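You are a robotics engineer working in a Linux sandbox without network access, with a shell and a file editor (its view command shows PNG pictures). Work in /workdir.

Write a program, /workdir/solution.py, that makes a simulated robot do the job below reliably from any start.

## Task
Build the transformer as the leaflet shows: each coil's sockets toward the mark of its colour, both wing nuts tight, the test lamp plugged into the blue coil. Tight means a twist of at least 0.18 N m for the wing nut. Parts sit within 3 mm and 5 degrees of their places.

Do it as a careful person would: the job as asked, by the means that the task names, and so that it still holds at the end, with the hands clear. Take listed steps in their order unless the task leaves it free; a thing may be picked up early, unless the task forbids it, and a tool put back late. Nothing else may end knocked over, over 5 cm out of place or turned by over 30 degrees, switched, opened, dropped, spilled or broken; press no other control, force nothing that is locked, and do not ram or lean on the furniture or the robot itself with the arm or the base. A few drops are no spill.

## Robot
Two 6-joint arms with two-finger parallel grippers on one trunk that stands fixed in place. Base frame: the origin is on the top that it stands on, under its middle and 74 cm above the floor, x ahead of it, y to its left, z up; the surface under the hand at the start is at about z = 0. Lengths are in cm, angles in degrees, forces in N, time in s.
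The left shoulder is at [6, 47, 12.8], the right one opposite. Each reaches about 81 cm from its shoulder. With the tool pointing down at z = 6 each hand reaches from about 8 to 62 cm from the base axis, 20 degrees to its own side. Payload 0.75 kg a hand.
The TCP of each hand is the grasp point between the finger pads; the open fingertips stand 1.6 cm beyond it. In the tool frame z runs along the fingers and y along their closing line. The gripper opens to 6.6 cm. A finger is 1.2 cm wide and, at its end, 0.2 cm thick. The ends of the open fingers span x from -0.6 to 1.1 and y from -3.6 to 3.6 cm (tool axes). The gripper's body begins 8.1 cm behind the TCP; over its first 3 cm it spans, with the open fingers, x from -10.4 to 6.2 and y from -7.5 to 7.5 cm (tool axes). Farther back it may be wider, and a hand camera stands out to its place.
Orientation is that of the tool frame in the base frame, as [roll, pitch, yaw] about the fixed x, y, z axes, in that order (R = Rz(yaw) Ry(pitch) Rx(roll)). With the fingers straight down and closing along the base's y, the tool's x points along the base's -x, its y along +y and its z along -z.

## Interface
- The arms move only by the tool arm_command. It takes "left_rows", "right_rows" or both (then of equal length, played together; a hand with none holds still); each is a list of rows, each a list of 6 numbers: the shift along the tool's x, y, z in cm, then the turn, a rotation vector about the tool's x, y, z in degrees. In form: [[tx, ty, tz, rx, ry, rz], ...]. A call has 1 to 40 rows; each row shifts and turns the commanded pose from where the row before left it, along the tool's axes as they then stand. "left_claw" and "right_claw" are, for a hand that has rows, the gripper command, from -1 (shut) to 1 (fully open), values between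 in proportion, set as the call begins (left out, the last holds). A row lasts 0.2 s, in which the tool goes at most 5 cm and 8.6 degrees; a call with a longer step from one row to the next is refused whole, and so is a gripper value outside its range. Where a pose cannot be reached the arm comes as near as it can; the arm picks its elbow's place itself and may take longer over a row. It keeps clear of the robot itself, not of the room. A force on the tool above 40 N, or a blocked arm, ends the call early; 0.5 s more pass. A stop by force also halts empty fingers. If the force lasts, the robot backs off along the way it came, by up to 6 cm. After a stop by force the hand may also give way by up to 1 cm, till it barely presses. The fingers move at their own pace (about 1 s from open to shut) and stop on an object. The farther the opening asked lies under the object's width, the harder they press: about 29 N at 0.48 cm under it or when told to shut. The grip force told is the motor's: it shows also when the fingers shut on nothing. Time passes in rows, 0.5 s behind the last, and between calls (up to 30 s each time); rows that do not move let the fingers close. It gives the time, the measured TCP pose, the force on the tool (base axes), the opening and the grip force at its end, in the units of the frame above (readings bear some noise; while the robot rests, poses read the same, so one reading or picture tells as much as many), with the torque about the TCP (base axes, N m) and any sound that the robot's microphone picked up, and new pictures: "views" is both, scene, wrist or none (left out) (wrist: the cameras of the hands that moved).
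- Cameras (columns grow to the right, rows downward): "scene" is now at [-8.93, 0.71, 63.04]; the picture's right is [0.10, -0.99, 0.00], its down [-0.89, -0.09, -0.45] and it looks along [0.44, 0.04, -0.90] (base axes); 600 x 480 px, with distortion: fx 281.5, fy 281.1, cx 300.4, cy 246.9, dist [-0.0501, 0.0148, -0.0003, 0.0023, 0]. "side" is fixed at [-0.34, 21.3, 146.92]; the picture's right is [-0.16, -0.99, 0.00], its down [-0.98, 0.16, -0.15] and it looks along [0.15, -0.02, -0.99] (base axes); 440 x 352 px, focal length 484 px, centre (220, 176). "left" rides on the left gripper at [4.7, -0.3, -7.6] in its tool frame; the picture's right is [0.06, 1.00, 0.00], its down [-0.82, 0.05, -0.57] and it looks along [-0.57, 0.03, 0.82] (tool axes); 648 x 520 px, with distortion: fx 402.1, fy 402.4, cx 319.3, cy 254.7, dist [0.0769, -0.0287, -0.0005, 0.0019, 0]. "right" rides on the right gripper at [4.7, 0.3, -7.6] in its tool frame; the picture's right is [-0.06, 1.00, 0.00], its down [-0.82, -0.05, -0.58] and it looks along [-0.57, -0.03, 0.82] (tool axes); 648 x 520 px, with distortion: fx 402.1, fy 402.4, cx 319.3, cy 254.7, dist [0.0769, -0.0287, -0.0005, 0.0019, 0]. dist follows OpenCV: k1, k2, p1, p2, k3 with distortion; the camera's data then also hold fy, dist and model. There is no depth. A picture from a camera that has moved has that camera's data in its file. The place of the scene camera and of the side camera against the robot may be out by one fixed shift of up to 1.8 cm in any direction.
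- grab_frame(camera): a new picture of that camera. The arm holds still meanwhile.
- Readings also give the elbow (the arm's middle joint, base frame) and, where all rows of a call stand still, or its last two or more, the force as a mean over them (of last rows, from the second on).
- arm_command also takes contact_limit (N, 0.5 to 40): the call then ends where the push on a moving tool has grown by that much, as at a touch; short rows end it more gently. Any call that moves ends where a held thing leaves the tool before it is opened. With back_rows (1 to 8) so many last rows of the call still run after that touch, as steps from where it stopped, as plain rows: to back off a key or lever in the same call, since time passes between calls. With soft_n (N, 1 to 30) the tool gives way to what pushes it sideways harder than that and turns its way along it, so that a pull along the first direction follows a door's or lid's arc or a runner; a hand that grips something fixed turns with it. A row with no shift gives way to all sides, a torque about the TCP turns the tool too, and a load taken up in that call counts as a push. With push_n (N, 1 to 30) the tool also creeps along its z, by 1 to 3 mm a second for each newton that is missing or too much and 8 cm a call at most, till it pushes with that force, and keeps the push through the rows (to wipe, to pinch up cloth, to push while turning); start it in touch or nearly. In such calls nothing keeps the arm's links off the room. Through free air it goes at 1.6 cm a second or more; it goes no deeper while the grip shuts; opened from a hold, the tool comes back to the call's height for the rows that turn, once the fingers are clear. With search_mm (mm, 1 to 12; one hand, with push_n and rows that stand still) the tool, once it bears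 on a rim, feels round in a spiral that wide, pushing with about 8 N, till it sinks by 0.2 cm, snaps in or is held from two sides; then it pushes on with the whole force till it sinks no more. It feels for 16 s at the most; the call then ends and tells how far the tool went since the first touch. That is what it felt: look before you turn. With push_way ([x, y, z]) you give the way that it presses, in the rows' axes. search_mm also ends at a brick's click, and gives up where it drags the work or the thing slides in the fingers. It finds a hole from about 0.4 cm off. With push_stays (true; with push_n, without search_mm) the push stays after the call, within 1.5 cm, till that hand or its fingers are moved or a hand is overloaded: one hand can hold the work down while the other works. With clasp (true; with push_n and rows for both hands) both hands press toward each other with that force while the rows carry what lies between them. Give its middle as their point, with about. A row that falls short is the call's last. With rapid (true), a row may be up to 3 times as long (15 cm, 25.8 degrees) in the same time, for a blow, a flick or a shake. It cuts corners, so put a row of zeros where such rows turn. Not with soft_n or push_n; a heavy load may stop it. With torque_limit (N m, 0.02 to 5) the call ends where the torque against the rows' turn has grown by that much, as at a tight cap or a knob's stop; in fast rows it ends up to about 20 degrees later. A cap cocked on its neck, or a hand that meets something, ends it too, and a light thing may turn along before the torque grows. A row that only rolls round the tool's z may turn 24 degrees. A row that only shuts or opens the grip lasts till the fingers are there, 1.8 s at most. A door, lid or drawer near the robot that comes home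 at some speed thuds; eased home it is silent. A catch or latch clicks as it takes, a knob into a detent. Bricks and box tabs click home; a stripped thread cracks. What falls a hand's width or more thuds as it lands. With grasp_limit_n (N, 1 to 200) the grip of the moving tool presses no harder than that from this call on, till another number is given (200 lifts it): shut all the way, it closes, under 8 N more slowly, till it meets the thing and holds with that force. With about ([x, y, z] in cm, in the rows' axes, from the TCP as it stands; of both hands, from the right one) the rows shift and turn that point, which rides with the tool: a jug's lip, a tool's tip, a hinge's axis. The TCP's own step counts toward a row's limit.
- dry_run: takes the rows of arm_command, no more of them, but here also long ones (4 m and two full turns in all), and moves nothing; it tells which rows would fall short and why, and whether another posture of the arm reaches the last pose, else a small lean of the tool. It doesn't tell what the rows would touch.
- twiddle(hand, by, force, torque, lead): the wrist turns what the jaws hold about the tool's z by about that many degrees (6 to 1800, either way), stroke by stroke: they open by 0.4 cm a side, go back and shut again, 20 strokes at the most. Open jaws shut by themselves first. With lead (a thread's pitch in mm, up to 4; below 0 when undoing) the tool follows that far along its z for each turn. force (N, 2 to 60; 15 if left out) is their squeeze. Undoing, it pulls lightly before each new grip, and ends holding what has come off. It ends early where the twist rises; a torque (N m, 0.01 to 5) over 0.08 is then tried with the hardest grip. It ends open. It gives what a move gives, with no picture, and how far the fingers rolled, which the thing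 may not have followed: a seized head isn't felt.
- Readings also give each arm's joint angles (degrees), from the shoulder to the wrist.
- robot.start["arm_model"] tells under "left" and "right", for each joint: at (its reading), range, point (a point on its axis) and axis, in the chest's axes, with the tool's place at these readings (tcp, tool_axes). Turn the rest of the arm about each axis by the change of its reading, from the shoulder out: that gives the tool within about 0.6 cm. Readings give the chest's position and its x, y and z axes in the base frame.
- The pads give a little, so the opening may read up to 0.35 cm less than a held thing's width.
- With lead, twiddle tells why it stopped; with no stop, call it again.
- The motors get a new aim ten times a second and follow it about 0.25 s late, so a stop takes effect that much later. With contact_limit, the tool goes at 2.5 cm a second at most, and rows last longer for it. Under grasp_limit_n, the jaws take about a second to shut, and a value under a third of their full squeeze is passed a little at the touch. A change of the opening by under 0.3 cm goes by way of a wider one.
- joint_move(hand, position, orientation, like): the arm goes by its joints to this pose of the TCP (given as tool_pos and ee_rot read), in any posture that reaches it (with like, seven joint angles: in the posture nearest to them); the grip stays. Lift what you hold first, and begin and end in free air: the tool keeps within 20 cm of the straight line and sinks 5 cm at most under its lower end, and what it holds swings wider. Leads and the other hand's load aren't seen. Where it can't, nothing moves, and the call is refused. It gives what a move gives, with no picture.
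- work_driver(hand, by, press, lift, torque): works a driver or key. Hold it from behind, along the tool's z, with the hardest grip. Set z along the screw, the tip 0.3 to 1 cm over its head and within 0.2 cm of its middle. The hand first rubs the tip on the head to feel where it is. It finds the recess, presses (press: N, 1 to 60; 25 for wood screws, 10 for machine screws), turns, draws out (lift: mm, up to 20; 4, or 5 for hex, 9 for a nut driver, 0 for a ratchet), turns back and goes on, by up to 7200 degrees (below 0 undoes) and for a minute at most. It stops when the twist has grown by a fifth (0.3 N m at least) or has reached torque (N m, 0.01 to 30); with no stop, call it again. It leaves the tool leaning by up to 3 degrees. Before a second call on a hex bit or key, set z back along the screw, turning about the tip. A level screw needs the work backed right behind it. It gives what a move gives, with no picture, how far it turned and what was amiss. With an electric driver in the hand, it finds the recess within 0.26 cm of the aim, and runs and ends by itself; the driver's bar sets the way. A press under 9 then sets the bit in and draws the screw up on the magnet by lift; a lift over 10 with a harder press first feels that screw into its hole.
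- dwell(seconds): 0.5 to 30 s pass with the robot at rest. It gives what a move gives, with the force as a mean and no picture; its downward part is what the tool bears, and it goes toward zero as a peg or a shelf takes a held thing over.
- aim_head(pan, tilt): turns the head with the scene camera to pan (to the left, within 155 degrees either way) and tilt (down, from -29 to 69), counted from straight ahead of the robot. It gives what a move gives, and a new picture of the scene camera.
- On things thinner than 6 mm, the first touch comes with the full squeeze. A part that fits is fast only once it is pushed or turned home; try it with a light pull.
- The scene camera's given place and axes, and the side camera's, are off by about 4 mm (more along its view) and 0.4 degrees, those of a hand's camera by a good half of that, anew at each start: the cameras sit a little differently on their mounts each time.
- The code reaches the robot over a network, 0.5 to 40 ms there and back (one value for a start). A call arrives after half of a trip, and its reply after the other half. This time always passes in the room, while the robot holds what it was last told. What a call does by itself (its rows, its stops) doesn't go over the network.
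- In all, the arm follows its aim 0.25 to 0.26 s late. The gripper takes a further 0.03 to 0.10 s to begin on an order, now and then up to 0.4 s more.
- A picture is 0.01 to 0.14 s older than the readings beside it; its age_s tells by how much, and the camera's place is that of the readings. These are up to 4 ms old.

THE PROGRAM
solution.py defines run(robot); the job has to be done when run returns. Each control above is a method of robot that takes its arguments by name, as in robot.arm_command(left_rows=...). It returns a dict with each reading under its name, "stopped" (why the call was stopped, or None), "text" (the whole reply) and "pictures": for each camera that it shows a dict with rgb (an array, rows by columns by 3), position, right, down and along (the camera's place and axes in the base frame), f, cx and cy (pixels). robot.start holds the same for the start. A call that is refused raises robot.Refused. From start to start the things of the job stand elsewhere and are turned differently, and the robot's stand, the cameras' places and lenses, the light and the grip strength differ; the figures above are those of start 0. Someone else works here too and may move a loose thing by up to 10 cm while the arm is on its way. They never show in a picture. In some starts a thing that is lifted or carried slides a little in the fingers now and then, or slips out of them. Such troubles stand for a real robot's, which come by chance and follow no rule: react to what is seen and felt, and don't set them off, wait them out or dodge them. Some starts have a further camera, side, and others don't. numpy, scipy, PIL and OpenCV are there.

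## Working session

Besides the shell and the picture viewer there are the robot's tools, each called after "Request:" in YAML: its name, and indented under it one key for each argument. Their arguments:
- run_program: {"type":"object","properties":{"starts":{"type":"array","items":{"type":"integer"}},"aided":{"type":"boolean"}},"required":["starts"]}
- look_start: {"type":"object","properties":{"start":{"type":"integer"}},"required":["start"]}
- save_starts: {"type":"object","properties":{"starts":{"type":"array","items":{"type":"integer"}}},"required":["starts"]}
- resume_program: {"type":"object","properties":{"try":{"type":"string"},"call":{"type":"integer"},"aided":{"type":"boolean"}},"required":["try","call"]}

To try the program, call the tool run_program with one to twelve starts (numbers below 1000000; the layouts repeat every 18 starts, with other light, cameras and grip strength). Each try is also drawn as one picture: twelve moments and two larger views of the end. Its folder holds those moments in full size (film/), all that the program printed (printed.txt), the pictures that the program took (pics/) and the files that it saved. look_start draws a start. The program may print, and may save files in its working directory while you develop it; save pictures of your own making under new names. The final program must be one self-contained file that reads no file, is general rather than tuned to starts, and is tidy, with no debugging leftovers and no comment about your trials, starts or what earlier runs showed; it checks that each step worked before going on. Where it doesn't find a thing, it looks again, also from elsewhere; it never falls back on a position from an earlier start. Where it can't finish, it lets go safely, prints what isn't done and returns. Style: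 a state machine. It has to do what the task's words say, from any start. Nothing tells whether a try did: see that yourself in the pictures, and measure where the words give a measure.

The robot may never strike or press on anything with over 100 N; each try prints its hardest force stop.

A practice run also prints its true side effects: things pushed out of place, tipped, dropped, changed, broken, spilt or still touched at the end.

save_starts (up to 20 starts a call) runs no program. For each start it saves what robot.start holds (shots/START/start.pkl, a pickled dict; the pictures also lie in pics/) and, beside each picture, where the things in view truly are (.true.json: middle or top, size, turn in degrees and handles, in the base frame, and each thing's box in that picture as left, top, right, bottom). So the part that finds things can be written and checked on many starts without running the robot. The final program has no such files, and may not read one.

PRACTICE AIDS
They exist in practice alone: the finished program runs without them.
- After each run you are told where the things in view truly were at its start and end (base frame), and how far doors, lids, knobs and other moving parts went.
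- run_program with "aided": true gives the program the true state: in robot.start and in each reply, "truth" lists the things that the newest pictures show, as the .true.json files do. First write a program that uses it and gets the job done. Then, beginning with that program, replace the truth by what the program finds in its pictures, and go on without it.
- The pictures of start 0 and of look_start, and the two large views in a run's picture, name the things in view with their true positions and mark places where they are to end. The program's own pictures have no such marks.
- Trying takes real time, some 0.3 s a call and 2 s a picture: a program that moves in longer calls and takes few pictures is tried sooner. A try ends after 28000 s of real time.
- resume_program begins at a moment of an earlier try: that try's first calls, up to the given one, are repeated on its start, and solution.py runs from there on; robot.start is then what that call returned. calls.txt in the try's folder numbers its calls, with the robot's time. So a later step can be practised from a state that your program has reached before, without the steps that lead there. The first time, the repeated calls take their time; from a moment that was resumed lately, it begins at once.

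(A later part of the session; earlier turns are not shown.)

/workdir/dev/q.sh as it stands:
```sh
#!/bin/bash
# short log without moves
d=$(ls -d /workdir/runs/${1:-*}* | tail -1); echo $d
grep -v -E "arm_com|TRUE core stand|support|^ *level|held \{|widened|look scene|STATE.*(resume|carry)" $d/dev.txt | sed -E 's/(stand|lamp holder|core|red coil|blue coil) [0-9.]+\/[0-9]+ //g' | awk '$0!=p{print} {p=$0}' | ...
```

```bash
cd /workdir; for r in 033_start36 033_start54 033_start25 033_start20; do echo == $r; awk '/STATE [0-9]+ tighten/{p=1} /STATE [0-9]+ confirm/{p=0} p' runs/$r/dev.txt | sed 's/arm_com //' | grep -v "look\|widened" | cut -c1-170; done
```

```text
== 033_start36
== STATE 318 tighten first nut
  #319 476s l p[21.99, 11.12, 14.37] F[0.8, 0.0, 2.8] M[0.37, -0.17, -0.16] w3.28 g33 
  #320 477s l p[21.85, 10.98, 14.4] F[0.2, -0.3, 0.5] M[0.09, 0.14, -0.02] w4.78 g0 
  #321 478s l p[21.87, 10.98, 14.39] F[0.5, -1.6, 1.6] M[0.17, 0.12, 0.0] w4.78 g0 
     nut (0.03 7.79 9.31 | -0.4 0.1 -66.0) (0.19 -0.17 2.11 | -179.7 -0.1 -86.3)
  #323 480s l p[21.87, 11.15, 14.19] F[1.4, -3.8, 0.6] M[-0.03, -0.06, 0.01] w4.78 g0 
  #324 482s l p[21.92, 11.18, 14.18] F[2.3, -4.0, 1.6] M[0.1, 0.11, 0.02] w1.47 g33 
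  #325 483s l p[21.95, 11.2, 14.18] F[-0.6, -1.0, 0.4] M[-0.06, 0.02, 0.14] w1.47 g33 
  #326 484s l p[21.97, 11.22, 14.17] F[3.4, -6.4, 2.8] M[0.24, 0.05, 0.06] w1.46 g34 
  #327 486s l p[21.99, 11.22, 14.18] F[0.8, -1.4, 0.0] M[-0.14, -0.11, -0.02] w1.44 g33 
  #328 487s l p[21.97, 11.21, 14.18] F[0.6, 0.5, -0.6] M[-0.23, -0.1, 0.01] w1.41 g33 
  #329 488s l p[21.93, 11.21, 14.18] F[1.9, -3.6, 0.1] M[-0.07, -0.1, 0.19] w1.38 g33 
  #330 490s l p[21.9, 11.18, 14.19] F[-0.1, -3.6, 0.1] M[-0.14, 0.13, 0.32] w1.39 g33 
  #331 491s l p[21.9, 11.19, 14.19] F[0.6, -3.4, -0.2] M[0.02, 0.05, 0.36] w1.41 g33 
  #332 492s l p[21.91, 11.19, 14.19] F[0.5, -2.5, 0.7] M[0.0, 0.03, 0.42] w1.41 g33 
  #333 494s l p[21.9, 11.19, 14.19] F[0.9, -3.8, -0.2] M[0.03, 0.07, 0.51] w1.41 g33 
  #334 494s l p[21.89, 11.2, 14.19] F[0.2, 0.0, -1.1] M[-0.05, -0.25, 0.04] w1.41 g33 
  #335 496s l p[21.86, 11.18, 14.19] F[1.2, -0.9, -0.2] M[0.0, 0.01, -0.01] w4.10 g0 
  #336 498s l p[21.72, 11.27, 19.76] F[1.0, -1.8, -4.9] M[-0.19, -0.08, -0.02] w4.10 g0 
  #337 499s l p[21.72, 11.28, 19.86] F[0.7, -2.1, -2.8] M[-0.07, 0.04, 0.01] w6.59 g0 
     nut (0.04 7.80 9.32 | -0.4 0.2 -75.8) (-0.08 -0.28 7.56 | -179.0 -0.4 -117.6)
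   TRUE wing nut [21.6, 10.8, 13.2] -167.0 0 [12.2, 14.2]
   TRUE wing nut [18.3, -16.2, 2.0] -160.0 0 [1.0, 3.0]
   TRUE core stand [20.4, 3.0, 7.2] -90.0 0 [1.0, 13.4]
== STATE 440 tighten second nut
  #441 659s r p[21.55, -4.07, 13.83] F[2.2, 5.2, 1.3] M[-0.28, -0.25, -0.15] w3.30 g33 
  #442 660s r p[21.48, -4.1, 13.76] F[1.5, 4.0, 1.4] M[-0.09, -0.07, -0.02] w4.78 g0 
  #443 661s r p[21.36, -4.07, 13.74] F[0.9, 1.1, -1.2] M[0.1, -0.13, 0.0] w4.78 g0 
  #444 662s r p[21.35, -4.09, 13.8] F[-0.6, -1.8, -3.1] M[0.21, -0.07, 0.01] w4.78 g0 
  #445 663s r p[21.46, -4.14, 13.96] F[-0.4, -3.7, -3.2] M[0.19, -0.05, 0.03] w4.78 g0 
  #446 665s r p[21.48, -4.1, 14.13] F[-0.2, -1.0, -1.2] M[0.0, -0.01, 0.02] w4.78 g0 
     nut (0.02 -7.77 9.34 | 0.3 -0.0 -105.0) (0.01 -0.04 2.32 | 179.2 1.5 89.0)
  #448 668s r p[21.42, -4.36, 13.63] F[1.6, 2.6, 2.8] M[0.25, 0.04, 0.0] w4.80 g1 
  #449 668s r p[21.53, -4.06, 13.99] F[-0.7, -2.8, -1.2] M[-0.19, 0.02, 0.0] w4.78 g0 
  #450 670s r p[21.52, -4.09, 14.0] F[-2.0, -5.3, 0.1] M[0.12, -0.02, 0.04] w1.47 g32 
  #451 672s r p[21.56, -4.1, 14.0] F[-0.2, -2.6, 4.1] M[-0.31, 0.1, 0.15] w1.47 g33 
  #452 673s r p[21.6, -4.1, 13.99] F[-1.4, -6.0, -0.5] M[0.13, -0.05, 0.1] w1.47 g33 
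  #453 674s r p[21.59, -4.09, 13.99] F[-1.7, -5.9, -0.4] M[0.02, -0.11, 0.09] w1.46 g33 
  #454 676s r p[21.62, -4.13, 13.99] F[0.7, -1.8, 3.4] M[-0.23, 0.08, -0.05] w1.39 g32 
  #455 677s r p[21.6, -4.11, 13.99] F[-1.7, -7.0, 0.0] M[0.05, -0.01, 0.09] w1.38 g34 
  #456 678s r p[21.58, -4.09, 13.99] F[-1.6, -8.5, 0.3] M[0.02, 0.04, 0.24] w1.39 g33 
  #457 680s r p[21.57, -4.08, 13.99] F[-2.3, -7.1, -0.4] M[0.07, 0.11, 0.33] w1.39 g33 
  #458 681s r p[21.56, -4.08, 13.99] F[-1.9, -5.6, 0.6] M[0.04, 0.1, 0.38] w1.41 g33 
  #459 682s r p[21.56, -4.07, 13.99] F[-2.3, -7.6, -0.4] M[-0.02, 0.08, 0.44] w1.41 g34 
  #460 683s r p[21.56, -4.07, 13.99] F[0.1, 0.2, 0.9] M[-0.22, 0.15, 0.05] w1.41 g33 
  #461 684s r p[21.58, -4.06, 14.0] F[-0.5, 0.6, 1.4] M[-0.18, 0.05, -0.02] w4.10 g0 
  #462 686s r p[21.58, -3.98, 19.32] F[0.2, 2.3, -3.4] M[0.17, -0.14, 0.01] w4.10 g0 
  #463 688s r p[21.54, -3.96, 19.36] F[-0.3, 4.3, -2.4] M[-0.01, -0.06, -0.02] w6.59 g0 
     nut (-0.01 -7.81 9.42 | -0.4 -0.6 -118.5) (-0.02 -0.08 7.47 | -179.4 -0.4 63.2)
   TRUE wing nut [21.6, 10.8, 13.2] -167.0 0 [12.2, 14.2]
   TRUE wing nut [21.6, -4.8, 13.2] 151.0 0 [12.2, 14.2]
   TRUE core stand [20.4, 3.0, 7.2] -90.0 0 [1.0, 13.4]
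== 033_start54
== STATE 289 tighten first nut
  #290 414s r p[21.52, -4.15, 13.95] F[-0.8, -1.6, 0.7] M[0.08, -0.39, -0.14] w3.29 g30 
  #291 415s r p[21.41, -4.1, 13.95] F[-1.9, -2.5, -2.8] M[0.1, -0.07, 0.01] w4.79 g0 
  #292 417s r p[21.4, -4.15, 14.05] F[-1.4, -3.8, -2.1] M[0.16, -0.03, 0.0] w4.79 g0 
     nut (-0.02 -7.77 9.36 | 0.1 -0.6 -102.9) (0.05 -0.11 2.15 | -179.5 0.5 88.7)
  #294 419s r p[21.42, -4.11, 14.08] F[0.5, 0.8, 1.7] M[-0.16, 0.12, -0.04] w4.79 g0 
  #295 420s r p[21.41, -4.1, 13.98] F[0.7, 4.4, 1.1] M[-0.21, 0.09, -0.02] w4.79 g0 
  #296 422s r p[21.44, -4.12, 13.97] F[-0.2, 2.9, 3.1] M[-0.21, 0.15, -0.04] w1.48 g30 
  #297 423s r p[21.44, -4.12, 13.97] F[0.8, 3.7, 1.6] M[-0.11, 0.14, 0.12] w1.48 g30 
  #298 425s r p[21.44, -4.11, 13.96] F[-0.2, 2.5, 1.7] M[-0.12, 0.15, 0.09] w1.48 g30 
  #299 426s r p[21.43, -4.1, 13.96] F[1.5, 4.1, 4.4] M[-0.28, 0.02, 0.04] w1.46 g30 
  #300 427s r p[21.48, -4.09, 13.97] F[0.4, 1.3, 0.1] M[-0.2, -0.01, -0.01] w1.42 g30 
  #301 429s r p[21.49, -4.1, 13.97] F[-0.3, 1.7, 2.7] M[0.06, 0.11, -0.01] w1.39 g30 
  #302 430s r p[21.53, -4.12, 13.97] F[0.5, 1.1, 2.6] M[-0.06, -0.1, 0.21] w1.39 g31 
  #303 431s r p[21.54, -4.18, 13.94] F[0.1, -0.1, 2.3] M[-0.03, -0.1, 0.24] w1.40 g30 
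  #304 433s r p[21.54, -4.18, 13.94] F[1.3, 0.6, 2.1] M[-0.09, -0.11, 0.33] w1.40 g30 
  #305 434s r p[21.54, -4.18, 13.94] F[0.0, -0.2, 1.8] M[-0.07, 0.0, 0.38] w1.40 g30 
  #306 435s r p[21.54, -4.18, 13.94] F[0.9, 0.2, 2.3] M[-0.21, -0.03, 0.44] w1.41 g30 
  #307 436s r p[21.55, -4.19, 13.94] F[-1.1, -3.4, 0.8] M[0.14, -0.15, 0.09] w1.40 g30 
  #308 438s r p[21.55, -4.19, 13.94] F[-0.9, -2.7, -0.7] M[0.11, -0.1, 0.03] w4.10 g0 
  #309 439s r p[21.45, -4.18, 19.43] F[1.3, 2.4, -3.8] M[0.14, -0.14, 0.03] w4.10 g0 
  #310 441s r p[21.45, -4.18, 19.62] F[0.2, -0.4, -3.3] M[0.16, -0.13, 0.03] w6.60 g0 
     nut (0.00 -7.80 9.43 | -0.4 -0.9 -119.7) (0.18 -0.07 7.71 | -179.4 0.8 62.9)
   TRUE wing nut [15.9, -11.0, 2.0] -160.0 0 [1.0, 3.0]
   TRUE wing nut [21.6, -4.8, 13.2] 150.0 0 [12.2, 14.2]
   TRUE core stand [20.4, 3.0, 7.2] -90.0 0 [1.0, 13.4]
== STATE 445 tighten second nut
  #446 656s l p[21.92, 11.25, 14.48] F[-0.9, 0.7, -0.1] M[-0.01, 0.02, 0.02] w4.79 g0 
  #447 657s l p[21.91, 11.25, 14.49] F[0.3, 0.7, -0.1] M[0.03, 0.02, -0.02] w4.79 g0 
     nut (0.02 7.78 9.34 | -0.1 -0.1 -61.2) (-0.04 -0.03 2.14 | 179.9 -0.1 -88.0)
  #449 660s l p[21.93, 11.21, 14.49] F[-0.3, -0.2, -0.3] M[0.08, 0.04, 0.01] w1.48 g30 
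  #450 661s l p[21.93, 11.21, 14.48] F[0.9, -3.5, 3.7] M[0.25, 0.09, 0.08] w1.48 g30 
  #451 662s l p[21.93, 11.22, 14.48] F[0.7, -2.1, -1.0] M[0.15, 0.09, 0.12] w1.47 g30 
  #452 663s l p[21.93, 11.21, 14.48] F[-0.1, 0.5, -0.3] M[-0.09, 0.0, 0.04] w1.44 g30 
  #453 665s l p[21.91, 11.21, 14.48] F[-0.4, 0.5, 2.4] M[0.05, 0.05, 0.04] w1.39 g30 
  #454 666s l p[21.91, 11.21, 14.49] F[-1.1, 1.8, 0.8] M[-0.01, 0.02, 0.12] w1.38 g30 
  #455 667s l p[21.9, 11.21, 14.48] F[-1.0, -0.8, 0.5] M[0.04, 0.06, 0.22] w1.39 g30 
  #456 669s l p[21.91, 11.21, 14.48] F[0.2, -0.4, 1.0] M[0.17, 0.07, 0.32] w1.40 g30 
  #457 670s l p[21.91, 11.21, 14.48] F[1.1, -3.4, 3.1] M[0.22, 0.08, 0.3] w1.40 g30 
  #458 671s l p[21.92, 11.21, 14.48] F[0.0, -3.8, 2.2] M[0.36, 0.01, 0.36] w1.40 g30 
  #459 673s l p[21.91, 11.21, 14.48] F[-0.5, -2.6, 3.8] M[0.26, 0.11, 0.47] w1.41 g30 
  #460 674s l p[21.9, 11.22, 14.48] F[-0.6, 1.6, 0.6] M[-0.14, -0.06, 0.05] w1.41 g30 
  #461 675s l p[21.89, 11.21, 14.49] F[0.3, -0.1, -0.9] M[0.01, 0.04, -0.02] w4.11 g0 
  #462 677s l p[21.9, 11.32, 20.01] F[0.8, -1.6, -3.8] M[-0.18, -0.06, 0.0] w4.11 g0 
  #463 678s l p[21.84, 11.32, 20.17] F[0.5, -3.1, -1.9] M[-0.03, 0.11, 0.0] w6.60 g0 
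     nut (0.02 7.82 9.36 | -0.4 1.0 -75.8) (-0.17 -0.17 7.83 | -178.8 0.5 -117.0)
   TRUE wing nut [21.6, 10.8, 13.2] -167.0 0 [12.2, 14.2]
   TRUE wing nut [21.6, -4.8, 13.2] 150.0 0 [12.2, 14.2]
   TRUE core stand [20.4, 3.0, 7.2] -90.0 0 [1.0, 13.4]
== 033_start25
== STATE 351 tighten first nut
  #352 515s l p[25.75, 4.82, 14.71] F[-1.0, 1.6, -0.8] M[-0.07, 0.05, 0.01] w4.78 g0 
  #353 517s l p[25.75, 4.78, 14.72] F[1.5, -2.5, 1.2] M[0.12, -0.02, -0.01] w4.78 g0 
     nut (0.01 7.80 9.34 | -0.0 0.1 -77.4) (0.13 -0.01 2.21 | -179.1 0.2 -86.0)
  #355 519s l p[25.74, 4.9, 14.7] F[-0.6, 0.1, -0.2] M[0.11, 0.02, 0.03] w1.48 g33 
  #356 520s l p[25.73, 4.9, 14.7] F[-0.1, -2.2, 4.1] M[0.28, 0.16, 0.15] w1.48 g34 
  #357 522s l p[25.75, 4.9, 14.7] F[-0.5, 0.5, 4.7] M[0.28, 0.05, 0.08] w1.48 g33 
  #358 523s l p[25.75, 4.9, 14.7] F[1.6, -2.3, 4.1] M[0.23, 0.21, 0.04] w1.45 g33 
  #359 524s l p[25.77, 4.9, 14.7] F[-0.7, 1.1, 0.6] M[0.21, 0.12, -0.03] w1.42 g33 
  #360 526s l p[25.78, 4.89, 14.7] F[-1.5, 2.0, 0.7] M[0.07, 0.02, 0.0] w1.39 g32 
  #361 527s l p[25.75, 4.89, 14.7] F[-2.6, 2.9, -0.1] M[-0.04, -0.01, 0.27] w1.39 g33 
  #362 528s l p[25.74, 4.9, 14.7] F[-1.6, 2.9, 0.0] M[0.09, -0.09, 0.31] w1.39 g33 
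  #363 530s l p[25.74, 4.9, 14.7] F[-2.4, 3.1, 0.0] M[0.07, -0.01, 0.33] w1.39 g33 
  #364 531s l p[25.74, 4.89, 14.7] F[0.8, -2.8, 4.1] M[0.37, 0.07, 0.4] w1.39 g33 
  #365 532s l p[25.74, 4.89, 14.7] F[0.7, -1.6, 4.5] M[0.38, 0.11, 0.44] w1.39 g33 
  #366 533s l p[25.73, 4.9, 14.7] F[1.9, -2.1, 4.9] M[0.23, 0.0, -0.05] w1.39 g33 
  #367 534s l p[25.72, 4.82, 14.71] F[1.9, -3.7, 1.4] M[0.19, 0.01, -0.04] w4.09 g0 
  #368 536s l p[25.65, 4.99, 20.71] F[-0.4, 0.6, -4.3] M[-0.11, -0.04, 0.0] w4.09 g0 
  #369 538s l p[25.66, 4.9, 20.79] F[2.4, -4.3, -1.1] M[0.16, 0.05, 0.02] w6.61 g0 
     nut (0.01 7.78 9.35 | -0.0 -0.9 -91.8) (0.19 -0.06 8.23 | -179.3 0.7 -114.9)
   TRUE wing nut [26.6, 5.8, 13.2] 178.0 0 [12.2, 14.2]
   TRUE wing nut [23.3, -21.2, 2.0] -160.0 0 [1.0, 3.0]
   TRUE core stand [25.4, -2.0, 7.2] -90.0 0 [1.0, 13.4]
== STATE 469 tighten second nut
  #470 700s r p[26.34, -9.54, 14.26] F[4.1, 8.8, 5.1] M[-0.41, -0.05, -0.17] w3.28 g33 
  #471 701s r p[26.18, -9.59, 14.17] F[2.2, 4.7, -0.5] M[0.08, -0.01, -0.03] w4.78 g0 
  #472 703s r p[26.17, -9.65, 14.03] F[2.9, 4.0, 1.1] M[-0.19, 0.02, -0.03] w4.78 g0 
     nut (-0.02 -7.79 9.35 | 0.2 -0.4 -150.3) (0.18 0.06 1.87 | 179.2 0.7 88.3)
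  #474 705s r p[26.39, -9.69, 14.06] F[4.2, 6.1, 1.6] M[-0.1, 0.14, -0.01] w1.48 g33 
  #475 706s r p[26.36, -9.66, 14.06] F[3.7, 6.1, 1.7] M[-0.06, 0.09, 0.13] w1.48 g34 
  #476 707s r p[26.34, -9.67, 14.05] F[2.9, 3.9, 0.1] M[0.07, -0.07, -0.01] w1.45 g33 
  #477 709s r p[26.34, -9.73, 14.05] F[3.1, 4.1, 0.2] M[-0.12, 0.06, 0.02] w1.42 g32 
  #478 710s r p[26.34, -9.77, 14.04] F[3.6, 5.0, 0.8] M[-0.1, 0.07, 0.07] w1.39 g32 
  #479 711s r p[26.33, -9.78, 14.04] F[1.9, 1.2, 0.2] M[0.08, -0.04, 0.2] w1.39 g34 
  #480 713s r p[26.32, -9.77, 14.04] F[1.1, -0.6, -0.4] M[0.25, -0.29, 0.27] w1.39 g32 
  #481 714s r p[26.31, -9.76, 14.04] F[3.0, 3.9, 0.2] M[0.07, -0.06, 0.37] w1.39 g34 
  #482 715s r p[26.29, -9.75, 14.04] F[3.7, 3.1, -0.5] M[0.16, -0.09, 0.42] w1.39 g33 
  #483 716s r p[26.29, -9.76, 14.04] F[3.9, 6.5, 2.2] M[-0.07, -0.05, -0.08] w1.39 g33 
  #484 718s r p[26.14, -9.81, 13.95] F[1.9, 4.3, 0.3] M[-0.02, 0.0, 0.02] w4.09 g0 
  #485 719s r p[25.91, -10.01, 19.66] F[0.3, 1.8, -3.5] M[0.11, -0.14, 0.0] w4.09 g0 
  #486 721s r p[25.92, -9.98, 19.76] F[0.4, 0.8, -3.4] M[0.1, -0.13, -0.04] w6.58 g0 
     nut (-0.04 -7.81 9.40 | -0.2 -1.4 -162.5) (0.64 0.28 7.57 | -179.9 0.6 67.6)
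   TRUE wing nut [26.6, 5.8, 13.2] 178.0 0 [12.2, 14.2]
   TRUE wing nut [26.6, -9.8, 13.2] 107.0 0 [12.2, 14.2]
   TRUE core stand [25.4, -2.0, 7.2] -90.0 0 [1.0, 13.4]
== 033_start20
== STATE 358 tighten first nut
  #359 512s l p[26.06, 5.71, 14.56] F[0.1, 1.0, -0.6] M[-0.09, -0.1, 0.0] w4.81 g0 
  #360 514s l p[26.05, 5.76, 14.57] F[0.9, -1.9, 1.0] M[0.15, 0.02, -0.04] w4.81 g0 
     nut (0.01 7.76 9.36 | 0.1 -0.5 -66.3) (-0.26 -0.01 2.19 | 178.8 0.8 -84.2)
  #362 515s l p[26.08, 5.56, 14.56] F[0.3, 0.5, -0.1] M[-0.05, 0.07, 0.03] w4.81 g0 
  #363 517s l p[26.11, 5.48, 14.6] F[0.4, -2.0, 0.8] M[0.1, 0.01, -0.05] w1.50 g22 
  #364 518s l p[26.1, 5.49, 14.6] F[-0.6, 0.5, 0.2] M[-0.13, -0.12, 0.05] w1.47 g22 
  #365 520s l p[26.07, 5.49, 14.6] F[-0.6, 1.1, 0.0] M[-0.07, -0.09, -0.03] w1.43 g22 
  #366 521s l p[26.06, 5.5, 14.6] F[0.2, -1.3, 1.9] M[0.14, 0.15, 0.09] w1.40 g22 
  #367 522s l p[26.04, 5.51, 14.61] F[-0.6, 1.9, 0.2] M[-0.13, -0.15, 0.13] w1.40 g22 
  #368 524s l p[26.07, 5.51, 14.61] F[1.7, -3.1, 1.8] M[0.1, 0.17, 0.2] w1.43 g22 
  #369 525s l p[26.08, 5.51, 14.61] F[0.6, -3.4, 2.9] M[0.04, 0.21, 0.29] w1.43 g22 
  #370 526s l p[26.09, 5.51, 14.61] F[1.6, -1.7, 2.2] M[0.09, 0.22, 0.34] w1.45 g22 
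  #371 528s l p[26.1, 5.52, 14.61] F[-0.6, 0.4, 0.0] M[0.06, -0.16, 0.45] w1.45 g22 
  #372 528s l p[26.09, 5.52, 14.62] F[2.4, -6.5, 3.9] M[0.07, -0.04, 0.1] w1.43 g22 
  #373 530s l p[26.09, 5.54, 14.6] F[2.6, -4.5, 1.7] M[-0.01, -0.02, 0.02] w4.14 g0 
  #374 532s l p[26.03, 5.63, 19.94] F[0.6, 1.8, -4.0] M[-0.17, -0.09, 0.0] w4.14 g0 
  #375 533s l p[26.06, 5.66, 20.18] F[-1.0, 2.7, -2.4] M[-0.18, 0.0, -0.03] w6.60 g0 
     nut (0.02 7.79 9.33 | -0.1 -0.3 -72.6) (-0.01 -0.11 7.85 | 179.2 -0.5 -118.3)
   TRUE wing nut [26.6, 5.8, 13.2] -163.0 0 [12.2, 14.2]
   TRUE wing nut [23.3, -21.2, 2.0] -160.0 0 [1.0, 3.0]
   TRUE core stand [25.3, -2.0, 7.2] -90.0 0 [1.0, 13.4]
== STATE 471 tighten second nut
  #472 691s r p[27.0, -10.29, 14.1] F[0.0, -0.4, 0.5] M[-0.11, 0.06, -0.02] w4.81 g0 
  #473 692s r p[27.05, -10.28, 14.1] F[1.4, 1.5, 0.7] M[-0.01, 0.02, -0.03] w4.81 g0 
     nut (-0.02 -7.78 9.34 | -0.5 -0.4 -150.0) (0.04 0.02 1.99 | -178.6 -0.7 88.4)
  #475 694s r p[27.06, -10.27, 14.09] F[1.9, 2.9, 0.9] M[-0.18, 0.08, 0.05] w1.50 g22 
  #476 696s r p[27.07, -10.29, 14.09] F[1.3, 0.4, 0.1] M[-0.1, 0.14, 0.11] w1.50 g22 
  #477 697s r p[27.07, -10.29, 14.1] F[0.3, -0.4, -0.4] M[0.1, -0.07, 0.08] w1.50 g22 
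  #478 698s r p[27.06, -10.29, 14.09] F[1.1, 2.7, 1.7] M[-0.11, 0.1, 0.03] w1.45 g22 
  #479 700s r p[27.06, -10.31, 14.09] F[2.1, 2.8, 0.2] M[-0.09, 0.05, 0.03] w1.40 g22 
  #480 701s r p[27.06, -10.32, 14.1] F[-1.5, -2.6, -0.2] M[0.14, -0.02, 0.12] w1.40 g22 
  #481 702s r p[27.07, -10.33, 14.1] F[-0.2, -2.2, 0.5] M[0.16, -0.02, 0.22] w1.43 g22 
  #482 704s r p[27.06, -10.33, 14.1] F[2.0, 3.0, 1.2] M[-0.24, 0.0, 0.3] w1.43 g22 
  #483 705s r p[27.06, -10.32, 14.1] F[-0.6, -3.1, -0.7] M[0.14, 0.05, 0.39] w1.45 g22 
  #484 706s r p[27.06, -10.31, 14.1] F[1.8, 0.2, -0.6] M[-0.22, 0.03, 0.44] w1.45 g22 
  #485 707s r p[27.06, -10.32, 14.1] F[1.4, 1.5, -0.5] M[0.19, -0.04, 0.12] w1.43 g22 
  #486 709s r p[27.03, -10.42, 14.1] F[-1.5, -2.1, -0.4] M[0.19, -0.03, -0.01] w4.12 g0 
  #487 711s r p[26.97, -10.58, 19.84] F[0.9, 0.2, -4.2] M[0.14, -0.09, -0.02] w4.12 g0 
  #488 712s r p[26.95, -10.6, 19.93] F[0.5, 0.3, -3.1] M[0.05, -0.09, 0.04] w6.60 g0 
     nut (-0.04 -7.80 9.40 | -0.7 -1.3 -163.4) (0.38 0.17 7.78 | -177.9 -0.0 63.1)
   TRUE wing nut [26.6, 5.8, 13.2] -163.0 0 [12.2, 14.2]
   TRUE wing nut [26.6, -9.8, 13.2] 106.0 0 [12.2, 14.2]
   TRUE core stand [25.3, -2.0, 7.2] -90.0 0 [1.0, 13.4]
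```

```bash
cd /workdir; for f in runs/0{18,19,20,22,29,33}_start*/dev.txt; do echo -n "$(dirname $f | cut -d/ -f2) "; grep -B3 "STATE [0-9]* confirm .* nut" $f | grep "TRUE wing" | awk '{printf "%s %s %s | ", $5,$6,$7}'; echo; done
```

```text
018_start0 
018_start1 10.8, 13.2] -166.0 | -16.2, 2.0] -160.0 | 10.8, 13.2] -166.0 | -4.8, 13.2] 106.0 | 
018_start2 5.8, 13.2] 60.0 | -21.2, 2.0] -160.0 | 5.8, 13.2] 60.0 | -9.8, 13.2] 104.0 | 
018_start4 -16.0, 2.0] -160.0 | -9.8, 13.2] 105.0 | 5.8, 13.2] -164.0 | -9.8, 13.2] 105.0 | 
018_start5 -16.0, 2.0] -160.0 | -9.8, 13.2] 103.0 | 5.8, 13.2] 60.0 | -9.8, 13.2] 103.0 | 
018_start6 5.8, 13.2] 59.0 | -21.2, 2.0] -160.0 | 5.7, 13.2] 59.0 | -9.9, 13.2] 105.0 | 
018_start7 -16.0, 2.0] -160.0 | -9.8, 13.2] 105.0 | 5.8, 13.2] 58.0 | -9.8, 13.2] 105.0 | 
018_start8 5.8, 13.2] 61.0 | -21.2, 2.0] -160.0 | 5.8, 13.2] 61.0 | -9.8, 13.2] 92.0 | 
019_start0 10.7, 13.2] -163.0 | -16.3, 2.0] -160.0 | 10.6, 13.2] -163.0 | -5.0, 13.2] 101.0 | 
019_start10 -16.0, 2.0] -160.0 | -9.7, 13.2] 105.0 | 5.8, 13.2] -166.0 | -9.8, 13.2] 105.0 | 
019_start11 -16.0, 2.0] -160.0 | -9.8, 13.2] 106.0 | 5.8, 13.2] -166.0 | -9.8, 13.2] 106.0 | 
019_start19 -11.0, 2.0] -160.0 | -4.8, 13.2] 105.0 | 10.8, 13.2] -165.0 | -4.8, 13.2] 105.0 | 
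019_start6 -16.0, 2.0] -160.0 | -9.9, 13.2] 107.0 | 5.8, 13.2] -164.0 | -9.8, 13.2] 107.0 | 
019_start9 -16.0, 2.0] -160.0 | -9.8, 13.2] 106.0 | 5.8, 13.2] -164.0 | -9.8, 13.2] 106.0 | 
020_start0 
020_start1 
020_start2 
020_start4 
020_start5 
020_start6 
020_start7 
020_start8 
022_start0 
022_start1 
022_start2 5.8, 13.2] -166.0 | -21.2, 2.0] -160.0 | 3.7, 13.2] -177.0 | -11.6, 13.2] -150.0 | 
022_start4 5.8, 13.2] 18.0 | -21.2, 2.0] -160.0 | 5.7, 13.2] 18.0 | -9.9, 13.2] -167.0 | 
022_start5 
022_start6 -16.0, 2.0] -160.0 | -9.8, 13.2] 101.0 | 
029_start12 -16.1, 2.0] -160.0 | -9.9, 13.2] 68.0 | 5.7, 13.2] -164.0 | -9.9, 13.2] 69.0 | 
029_start13 -16.0, 2.0] -160.0 | -9.8, 13.2] 104.0 | 5.8, 13.2] -167.0 | -9.8, 13.2] 104.0 | 
029_start14 5.8, 13.2] -163.0 | -21.2, 2.0] -160.0 | 5.8, 13.2] -163.0 | -9.8, 13.2] 103.0 | 
029_start15 -16.0, 2.0] -160.0 | -9.8, 13.2] 103.0 | 5.8, 13.2] -166.0 | -9.8, 13.2] 104.0 | 
029_start16 5.8, 13.2] -166.0 | -21.2, 2.0] -160.0 | 5.8, 13.2] -166.0 | -9.8, 13.2] 106.0 | 
029_start17 -16.1, 2.0] -160.0 | -9.9, 13.2] 105.0 | 5.7, 13.2] -164.0 | -9.9, 13.2] 105.0 | 
029_start18 10.8, 13.2] -166.0 | -16.2, 2.0] -160.0 | 10.8, 13.2] -166.0 | -4.8, 13.2] 150.0 | 
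029_start37 -11.0, 2.0] -160.0 | -4.9, 13.2] 105.0 | 10.7, 13.2] -164.0 | -4.9, 13.2] 105.0 | 
033_start20 5.8, 13.2] -163.0 | -21.2, 2.0] -160.0 | 5.8, 13.2] -163.0 | -9.8, 13.2] 106.0 | 
033_start21 -16.0, 2.0] -160.0 | -9.8, 13.2] 104.0 | 5.7, 13.2] -164.0 | -9.9, 13.2] 104.0 | 
033_start22 -16.0, 2.0] -160.0 | -9.9, 13.2] 102.0 | 5.7, 13.2] -168.0 | -9.9, 13.2] 102.0 | 
033_start23 -16.0, 2.0] -160.0 | -9.8, 13.2] 103.0 | 5.8, 13.2] -164.0 | -9.8, 13.2] 103.0 | 
033_start24 -16.0, 2.0] -160.0 | -9.8, 13.2] 106.0 | 5.8, 13.2] -166.0 | -9.8, 13.2] 106.0 | 
033_start25 5.8, 13.2] 178.0 | -21.2, 2.0] -160.0 | 5.8, 13.2] 178.0 | -9.8, 13.2] 107.0 | 
033_start26 5.8, 13.2] -164.0 | -21.2, 2.0] -160.0 | 5.8, 13.2] -164.0 | -9.8, 13.2] 104.0 | 
033_start27 5.7, 13.2] -165.0 | -21.3, 2.0] -160.0 | 5.8, 13.2] -165.0 | -9.8, 13.2] 107.0 | 
033_start36 10.8, 13.2] -167.0 | -16.2, 2.0] -160.0 | 10.8, 13.2] -167.0 | -4.8, 13.2] 151.0 | 
033_start54 -11.0, 2.0] -160.0 | -4.8, 13.2] 150.0 | 10.8, 13.2] -167.0 | -4.8, 13.2] 150.0 | 
033_start55 -11.0, 2.0] -160.0 | -4.8, 13.2] 107.0 | 10.8, 13.2] -165.0 | -4.8, 13.2] 107.0 | 
033_start73 10.8, 13.2] -164.0 | -16.2, 2.0] -160.0 | 10.8, 13.2] -164.0 | -4.8, 13.2] 104.0 | 
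```

```bash
cd /workdir; dev/q.sh 033_start23 | awk '/STATE [0-9]+ pick clamp/{p=1} p' | head -150
```

```text
== STATE 172 pick clamp bar
  #174 look right lamp 0.74/9 first nut 0.83/64 clamp bar 0.82/64
  #176 look right first nut 0.78/61 clamp bar 0.86/65
  #178 look right first nut 0.73/29 clamp bar 0.86/65
  #184 look right first nut 0.79/77 | clamp bar (1.59 -0.09 1.75 | 172.5 -0.2 -88.2)
Trouble at the clamp bar: the clamp bar has slipped.
   TRUE clamp bar [30.2, -22.5, 2.2] -90.0 0 [1.8, 2.6]
== STATE 184 recover clamp bar
== STATE 186 survey clamp bar
  #191 look right yoke 0.80/93 lamp 0.72/63 first nut 0.76/69
  #191 look left yoke 0.71/80 lamp 0.80/51 first nut 0.68/57
   TRUE clamp bar [30.2, -22.5, 2.2] -90.0 0 [1.8, 2.6]
     cand clamp bar left 0.65 (30.56 -22.51 1.80 | -0.0 -0.0 0.7) False
     cand second nut left 0.42 (21.17 -16.12 0.97 | -0.0 0.0 110.0) False
== STATE 191 choose clamp bar
     grasp right (0.00 0.00 1.72 | 180.0 0.0 -90.0) 3.6 stand (0.00 0.00 8.60 | 0.0 0.0 0.0)
== STATE 191 pick clamp bar
  #194 look right lamp 0.79/7 first nut 0.82/44 clamp bar 0.84/65
  #196 look right first nut 0.79/61 clamp bar 0.85/65
  #198 look right first nut 0.73/26 clamp bar 0.87/65
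  #202 look right first nut 0.78/65 | clamp bar (0.01 -0.01 1.66 | -179.3 0.1 -90.2)
   TRUE clamp bar [30.0, -22.7, 4.5] -90.0 0 [4.1, 5.0]
== STATE 202 place clamp bar
Trouble at the clamp bar: the right arm was stopped: stopped in row 10 (right hand): the held thing left the tool; the commanded pose is now the measured one.
   TRUE clamp bar [29.4, -18.6, 2.8] -86.0 4 [1.8, 3.8]
== STATE 203 recover clamp bar
== STATE 205 survey clamp bar
  #210 look right yoke 0.80/93 lamp 0.71/63 first nut 0.77/76 second nut 0.73/62
  #210 look left yoke 0.69/80 lamp 0.68/51 first nut 0.60/58 second nut 0.64/62
   TRUE clamp bar [29.4, -18.6, 2.8] -86.0 4 [1.8, 3.8]
     cand clamp bar right 0.14 (29.78 -17.79 1.82 | 0.0 -0.0 4.2) False
     cand clamp bar scene 0.42 (29.82 -18.54 1.84 | 0.0 -0.0 4.2) False
     cand clamp bar right 0.47 (29.77 -18.52 2.42 | 3.8 -1.3 4.4) True
== STATE 210 choose clamp bar
     grasp right (0.00 0.00 1.72 | 180.0 0.0 90.0) 3.6 stand (0.00 0.00 8.60 | 0.0 0.0 180.0)
== STATE 210 pick clamp bar
  #213 look right lamp 0.76/32 first nut 0.52/9 second nut 0.74/58 clamp bar 0.93/67
  #215 look right second nut 0.79/35 clamp bar 0.94/67
  #217 look right second nut 0.68/7 clamp bar 0.93/67
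  #222 look right first nut 0.58/7 second nut 0.76/24 | clamp bar (-0.07 0.01 1.71 | -179.1 -0.3 89.8)
   TRUE clamp bar [29.2, -18.7, 4.9] -86.0 4 [3.9, 5.8]
== STATE 222 place clamp bar
  #224 look right | clamp bar (-0.04 -0.00 1.75 | -179.6 -0.3 89.7)
  #228 look right | clamp bar (-0.04 -0.01 1.78 | -179.8 -0.4 89.7)
     hover (-0.01 0.01 2.20 | 0.3 0.6 0.1) [0.02 0.06 0.04 0.35 0.92 0.13]
  #237 look right yoke 0.99/15 | clamp bar (-0.05 -0.01 1.80 | 179.6 -0.3 89.8)
     end (0.03 -0.04 -0.09 | -0.5 1.3 -0.0)
   TRUE clamp bar [26.6, -2.1, 11.8] 90.0 2 [11.4, 12.3]
== STATE 237 release clamp bar
  #242 look right yoke 0.88/20 clamp bar 0.88/59
     released (0.01 0.10 -0.15 | -0.4 1.0 -180.0)
== STATE 242 choose clamp bar
   TRUE clamp bar [26.6, -2.1, 11.8] 90.0 0 [11.4, 12.2]
== STATE 242 confirm clamp bar
== STATE 242 choose clamp bar
     grasp right (0.00 0.00 1.97 | 180.0 0.0 180.0) 5.0 stand (0.00 -7.80 9.40 | 0.0 0.0 45.0)
== STATE 242 pick first nut
  #244 look right second nut 0.81/69 first nut 0.85/71
  #246 look right second nut 0.79/63 first nut 0.87/69
  #248 look right lamp 0.91/8 second nut 0.72/71 first nut 0.89/62
  #253 look right second nut 0.76/63 | first nut (0.04 0.01 2.10 | 179.9 -0.0 -179.9)
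   TRUE wing nut [20.9, -16.0, 2.0] -160.0 0 [1.0, 3.0]
   TRUE wing nut [23.2, -21.2, 4.5] -160.0 1 [3.5, 5.5]
== STATE 253 place first nut
  #255 look right clamp bar 0.47/24 | first nut (0.06 0.02 2.10 | -179.4 -1.4 -179.9)
  #258 look right clamp bar 0.59/22 | first nut (0.06 0.02 2.10 | -179.2 -1.5 -179.9)
     hover (-0.01 0.01 1.53 | -0.5 0.4 0.1) [0.05 0.05 0.07 0.53 0.51 0.42]
  #272 look right clamp bar 0.46/23 | first nut (0.08 0.02 2.18 | -179.5 -6.7 179.3)
     end (0.36 0.08 0.95 | -0.6 4.2 0.4)
     afar (0.22 -7.48 10.35 | -0.5 4.3 45.5) [0.04 0.03 0.07]
  #274 look left clamp bar 0.82/81 yoke 0.59/12 lamp 0.75/43 second nut 0.63/47 | first nut (0.08 0.02 2.18 | -179.5 -6.7 179.3)
     afar (0.21 -7.48 10.35 | -0.5 4.2 45.4) [0.04 0.03 0.07]
  #277 look right clamp bar 0.38/25 | first nut (0.07 0.01 2.18 | -179.7 -6.8 179.2)
     hover (0.03 -0.01 1.37 | -0.3 0.3 0.2) [0.03 0.03 0.05 0.5  0.5  0.43]
  #283 look right clamp bar 0.56/22 | first nut (0.07 0.01 2.18 | -179.7 -6.0 178.9)
     end (0.17 -0.01 0.46 | -0.2 -1.1 0.1)
   TRUE wing nut [20.9, -16.0, 2.0] -160.0 0 [1.0, 3.0]
   TRUE wing nut [26.6, -9.8, 13.8] 134.0 0 [12.8, 14.8]
== STATE 283 screw first nut
  #287 look right clamp bar 0.80/72 first nut 0.56/76
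Trouble at the first nut: the first nut isn't on its stud.
   TRUE wing nut [20.9, -16.0, 2.0] -160.0 0 [1.0, 3.0]
   TRUE wing nut [26.6, -9.8, 13.8] -18.0 0 [12.8, 14.8]
== STATE 287 recover first nut
== STATE 290 survey first nut
  #295 look right clamp bar 0.81/89 yoke 0.74/25 lamp 0.73/64 second nut 0.77/61
  #295 look left clamp bar 0.81/78 yoke 0.55/12 lamp 0.78/51 second nut 0.70/63
   TRUE wing nut [20.9, -16.0, 2.0] -160.0 0 [1.0, 3.0]
   TRUE wing nut [26.6, -9.8, 13.8] -18.0 0 [12.8, 14.8]
     cand first nut right 0.15 (26.79 -9.75 12.71 | 0.4 0.1 1.3) False
     cand first nut right 0.25 (26.75 -9.80 12.67 | 0.0 -0.8 64.0) False
     cand first nut right 0.30 (26.77 -9.77 12.69 | 0.2 -0.6 65.7) False
     cand first nut right 0.55 (26.81 -9.75 12.74 | -0.3 -0.2 72.1) False
== STATE 295 choose first nut
     grasp right (0.00 0.00 1.97 | 180.0 0.0 180.0) 5.0 stand (0.00 -7.80 9.40 | 0.0 0.0 45.0)
== STATE 295 pick first nut
  #298 look right clamp bar 0.83/64 yoke 0.93/21 first nut 0.85/64
  #300 look right clamp bar 0.83/64 yoke 0.95/21 first nut 0.83/64
  #302 look right clamp bar 0.79/68 first nut 0.74/70
   TRUE wing nut [20.9, -16.0, 2.0] -160.0 0 [1.0, 3.0]
   TRUE wing nut [26.6, -9.8, 13.8] -18.0 0 [12.8, 14.8]
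== STATE 304 screw first nut
  #308 look right clamp bar 0.80/66 first nut 0.78/69
     nut (0.02 -7.81 9.93 | 0.2 1.1 73.1) (-0.04 0.02 1.76 | -179.6 -0.6 179.3)
  #315 look right clamp bar 0.80/68 first nut 0.73/70
     nut (0.01 -7.79 9.84 | 0.6 0.3 73.1) (0.14 0.07 2.14 | -179.2 -1.3 -179.7)
  #322 look right clamp bar 0.84/71 yoke 0.89/12 first nut 0.78/69
     nut (0.02 -7.79 9.78 | 0.4 0.5 74.0) (0.08 0.01 1.79 | 179.4 -0.7 179.6)
  #327 look right clamp bar 0.86/73 yoke 0.92/17 first nut 0.76/69
     nut (0.02 -7.78 9.74 | 0.5 0.5 74.5) (0.04 -0.01 1.82 | 179.4 -0.8 179.1)
  #332 look right clamp bar 0.84/74 yoke 0.94/20 first nut 0.78/69
     nut (0.02 -7.78 9.70 | 0.3 0.4 74.3) (0.07 -0.04 1.84 | 179.2 -0.9 179.3)
  #337 look right clamp bar 0.84/73 yoke 0.94/21 first nut 0.77/69
     nut (0.02 -7.79 9.65 | 0.6 0.6 74.7) (0.04 -0.02 1.87 | 179.5 -0.8 178.8)
  #343 look right clamp bar 0.89/72 yoke 0.96/21 first nut 0.78/69
     nut (0.02 -7.79 9.61 | 0.1 0.5 74.9) (0.02 -0.06 1.90 | 179.0 -0.8 178.9)
  #348 look right clamp bar 0.88/71 yoke 0.96/21 first nut 0.75/70
     nut (0.01 -7.79 9.53 | 0.6 0.4 74.7) (0.05 0.00 1.96 | 179.5 -0.8 179.2)
  #353 look right clamp bar 0.87/70 yoke 0.95/21 first nut 0.78/70
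     nut (0.01 -7.79 9.50 | 0.4 0.2 74.8) (0.03 0.01 1.98 | 179.3 -1.1 179.0)
  #358 look right clamp bar 0.87/71 yoke 0.96/21 first nut 0.76/69
     nut (0.01 -7.82 9.48 | 0.3 1.1 76.0) (0.02 -0.01 1.98 | 179.1 -0.1 178.0)
  #364 look right clamp bar 0.86/75 yoke 0.97/21 first nut 0.77/70
     nut (0.02 -7.80 9.39 | 0.4 0.4 75.6) (0.05 -0.02 2.08 | 179.2 -0.8 179.0)
   TRUE wing nut [20.9, -16.0, 2.0] -160.0 0 [1.0, 3.0]
   TRUE wing nut [26.6, -9.8, 13.2] 119.0 0 [12.2, 14.2]
== STATE 366 tighten first nut
  #370 look right clamp bar 0.86/60 yoke 0.12/10 second nut 0.78/45 first nut 0.60/79
     nut (0.01 -7.79 9.40 | -0.2 -0.1 -149.3) (-0.11 -0.05 1.95 | 177.8 -0.3 87.8)
  #387 look right clamp bar 0.78/79 yoke 0.72/22 first nut 0.63/62
     nut (0.00 -7.80 9.45 | -0.6 -1.4 -166.0) (-0.27 -0.51 6.86 | -179.8 -2.7 55.6)
   TRUE wing nut [20.9, -16.0, 2.0] -160.0 0 [1.0, 3.0]
   TRUE wing nut [26.6, -9.8, 13.2] 103.0 0 [12.2, 14.2]
== STATE 387 confirm first nut
== STATE 387 choose first nut
     grasp right (-0.18 0.00 2.19 | 180.0 10.0 180.0) 5.0 board (-7.50 -2.50 0.00 | 0.0 0.0 -90.0)
== STATE 387 pick second nut
  #389 look right second nut 0.85/62
  #391 look right second nut 0.82/63
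  #393 look right second nut 0.82/69
  #400 look right | second nut (0.17 0.01 2.27 | 179.8 -8.6 -179.4)
   TRUE wing nut [20.9, -16.1, 4.3] -160.0 1 [3.3, 5.3]
   TRUE wing nut [26.6, -9.8, 13.2] 103.0 0 [12.2, 14.2]
== STATE 400 put_down second nut
  #402 look right | second nut (0.29 0.00 2.39 | 179.5 -10.2 -179.3)
   TRUE wing nut [37.9, 0.8, 2.0] 180.0 1 [1.0, 3.0]
   TRUE wing nut [26.6, -9.8, 13.2] 103.0 0 [12.2, 14.2]
== STATE 405 release second nut
  #410 look right second nut 0.79/70
     released (11.22 -4.77 -11.32 | 0.6 0.9 89.2)
```

```bash
cd /workdir; dev/q.sh 033_start25 | awk '/STATE [0-9]+ pick red/{p=1} /confirm red/{p=0} p' | head -70
```

```text
== STATE 47 pick red coil
  #49 look left first nut 0.81/11 red coil 0.86/137
  #51 look left red coil 0.82/134
  #53 look left red coil 0.74/110
Trouble at the red coil: the left arm was stopped: stopped in row 5 (left hand): the held thing left the tool; the commanded pose is now the measured one.
   TRUE red coil [24.4, 22.8, 3.1] -82.0 0 [1.0, 5.2]
== STATE 57 recover red coil
== STATE 59 survey red coil
  #64 look right clamp bar 0.80/100 yoke 0.84/94 lamp 0.74/60 first nut 0.75/69 second nut 0.80/69
  #64 look left clamp bar 0.87/104 yoke 0.76/96 lamp 0.80/51 first nut 0.67/74 second nut 0.64/77
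   TRUE red coil [24.4, 22.8, 3.1] -82.0 0 [1.0, 5.2]
     cand red coil left 0.95 (24.79 23.35 0.99 | -0.0 -0.0 9.0) False
== STATE 64 choose red coil
     grasp left (0.00 0.00 3.82 | 180.0 0.0 90.0) 6.6 core (0.00 3.70 2.00 | 0.0 0.0 0.0)
== STATE 64 pick red coil
  #67 look left red coil 0.16/128
   TRUE red coil [28.2, 21.6, 3.1] -82.0 0 [1.0, 5.3]
Trouble at the red coil: the red coil isn't where it was.
   TRUE red coil [28.2, 21.6, 3.1] -82.0 0 [1.0, 5.3]
== STATE 67 recover red coil
== STATE 70 survey red coil
  #75 look right clamp bar 0.79/100 yoke 0.86/94 lamp 0.76/60 first nut 0.78/69 second nut 0.79/69
  #75 look left clamp bar 0.86/104 yoke 0.78/96 lamp 0.82/51 first nut 0.71/74 second nut 0.65/77
   TRUE red coil [32.1, 20.3, 3.1] -81.0 0 [1.0, 5.2]
     cand red coil left 1.06 (32.44 20.94 0.97 | -0.0 0.0 9.5) False
== STATE 75 choose red coil
     grasp left (0.00 0.00 3.82 | 180.0 0.0 90.0) 6.6 core (0.00 3.70 2.00 | 0.0 0.0 0.0)
== STATE 75 pick red coil
  #78 look left red coil 0.87/138
  #80 look left red coil 0.82/128
  #82 look left red coil 0.73/107
  #86 look left | red coil (0.02 0.01 3.84 | 179.7 0.3 89.8)
   TRUE red coil [31.9, 20.3, 5.4] -81.0 0 [3.3, 7.5]
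== STATE 86 place red coil
  #88 look left clamp bar 0.92/85 yoke 0.84/91 lamp 0.79/51 first nut 0.63/75 second nut 0.68/76 | red coil (0.04 0.01 3.85 | -179.8 0.3 89.8)
  #94 look left clamp bar 0.91/88 yoke 0.83/91 lamp 0.82/51 first nut 0.71/74 second nut 0.70/77 | red coil (0.04 0.01 3.85 | -179.8 0.3 89.8)
     hover (-0.05 -0.02 4.88 | 0.3 0.4 -0.0) [0.03 0.03 0.04 0.2  0.18 0.16]
  #104 look left clamp bar 0.91/55 yoke 0.87/23 lamp 0.84/8 first nut 0.65/75 second nut 0.62/76 | red coil (0.01 0.00 4.51 | -179.5 0.1 89.9)
     end (-0.01 -0.04 0.06 | -0.0 0.2 0.4)
   TRUE red coil [25.2, 1.6, 6.9] -89.0 0 [4.8, 9.0]
== STATE 104 release red coil
  #109 look left clamp bar 0.92/88 yoke 0.86/96 lamp 0.79/51 first nut 0.69/75 second nut 0.70/76 red coil 0.82/140
     released (0.00 -0.01 0.08 | 0.2 0.0 0.4)
== STATE 109 choose red coil
   TRUE red coil [25.2, 1.6, 6.9] -89.0 0 [4.8, 9.0]
```

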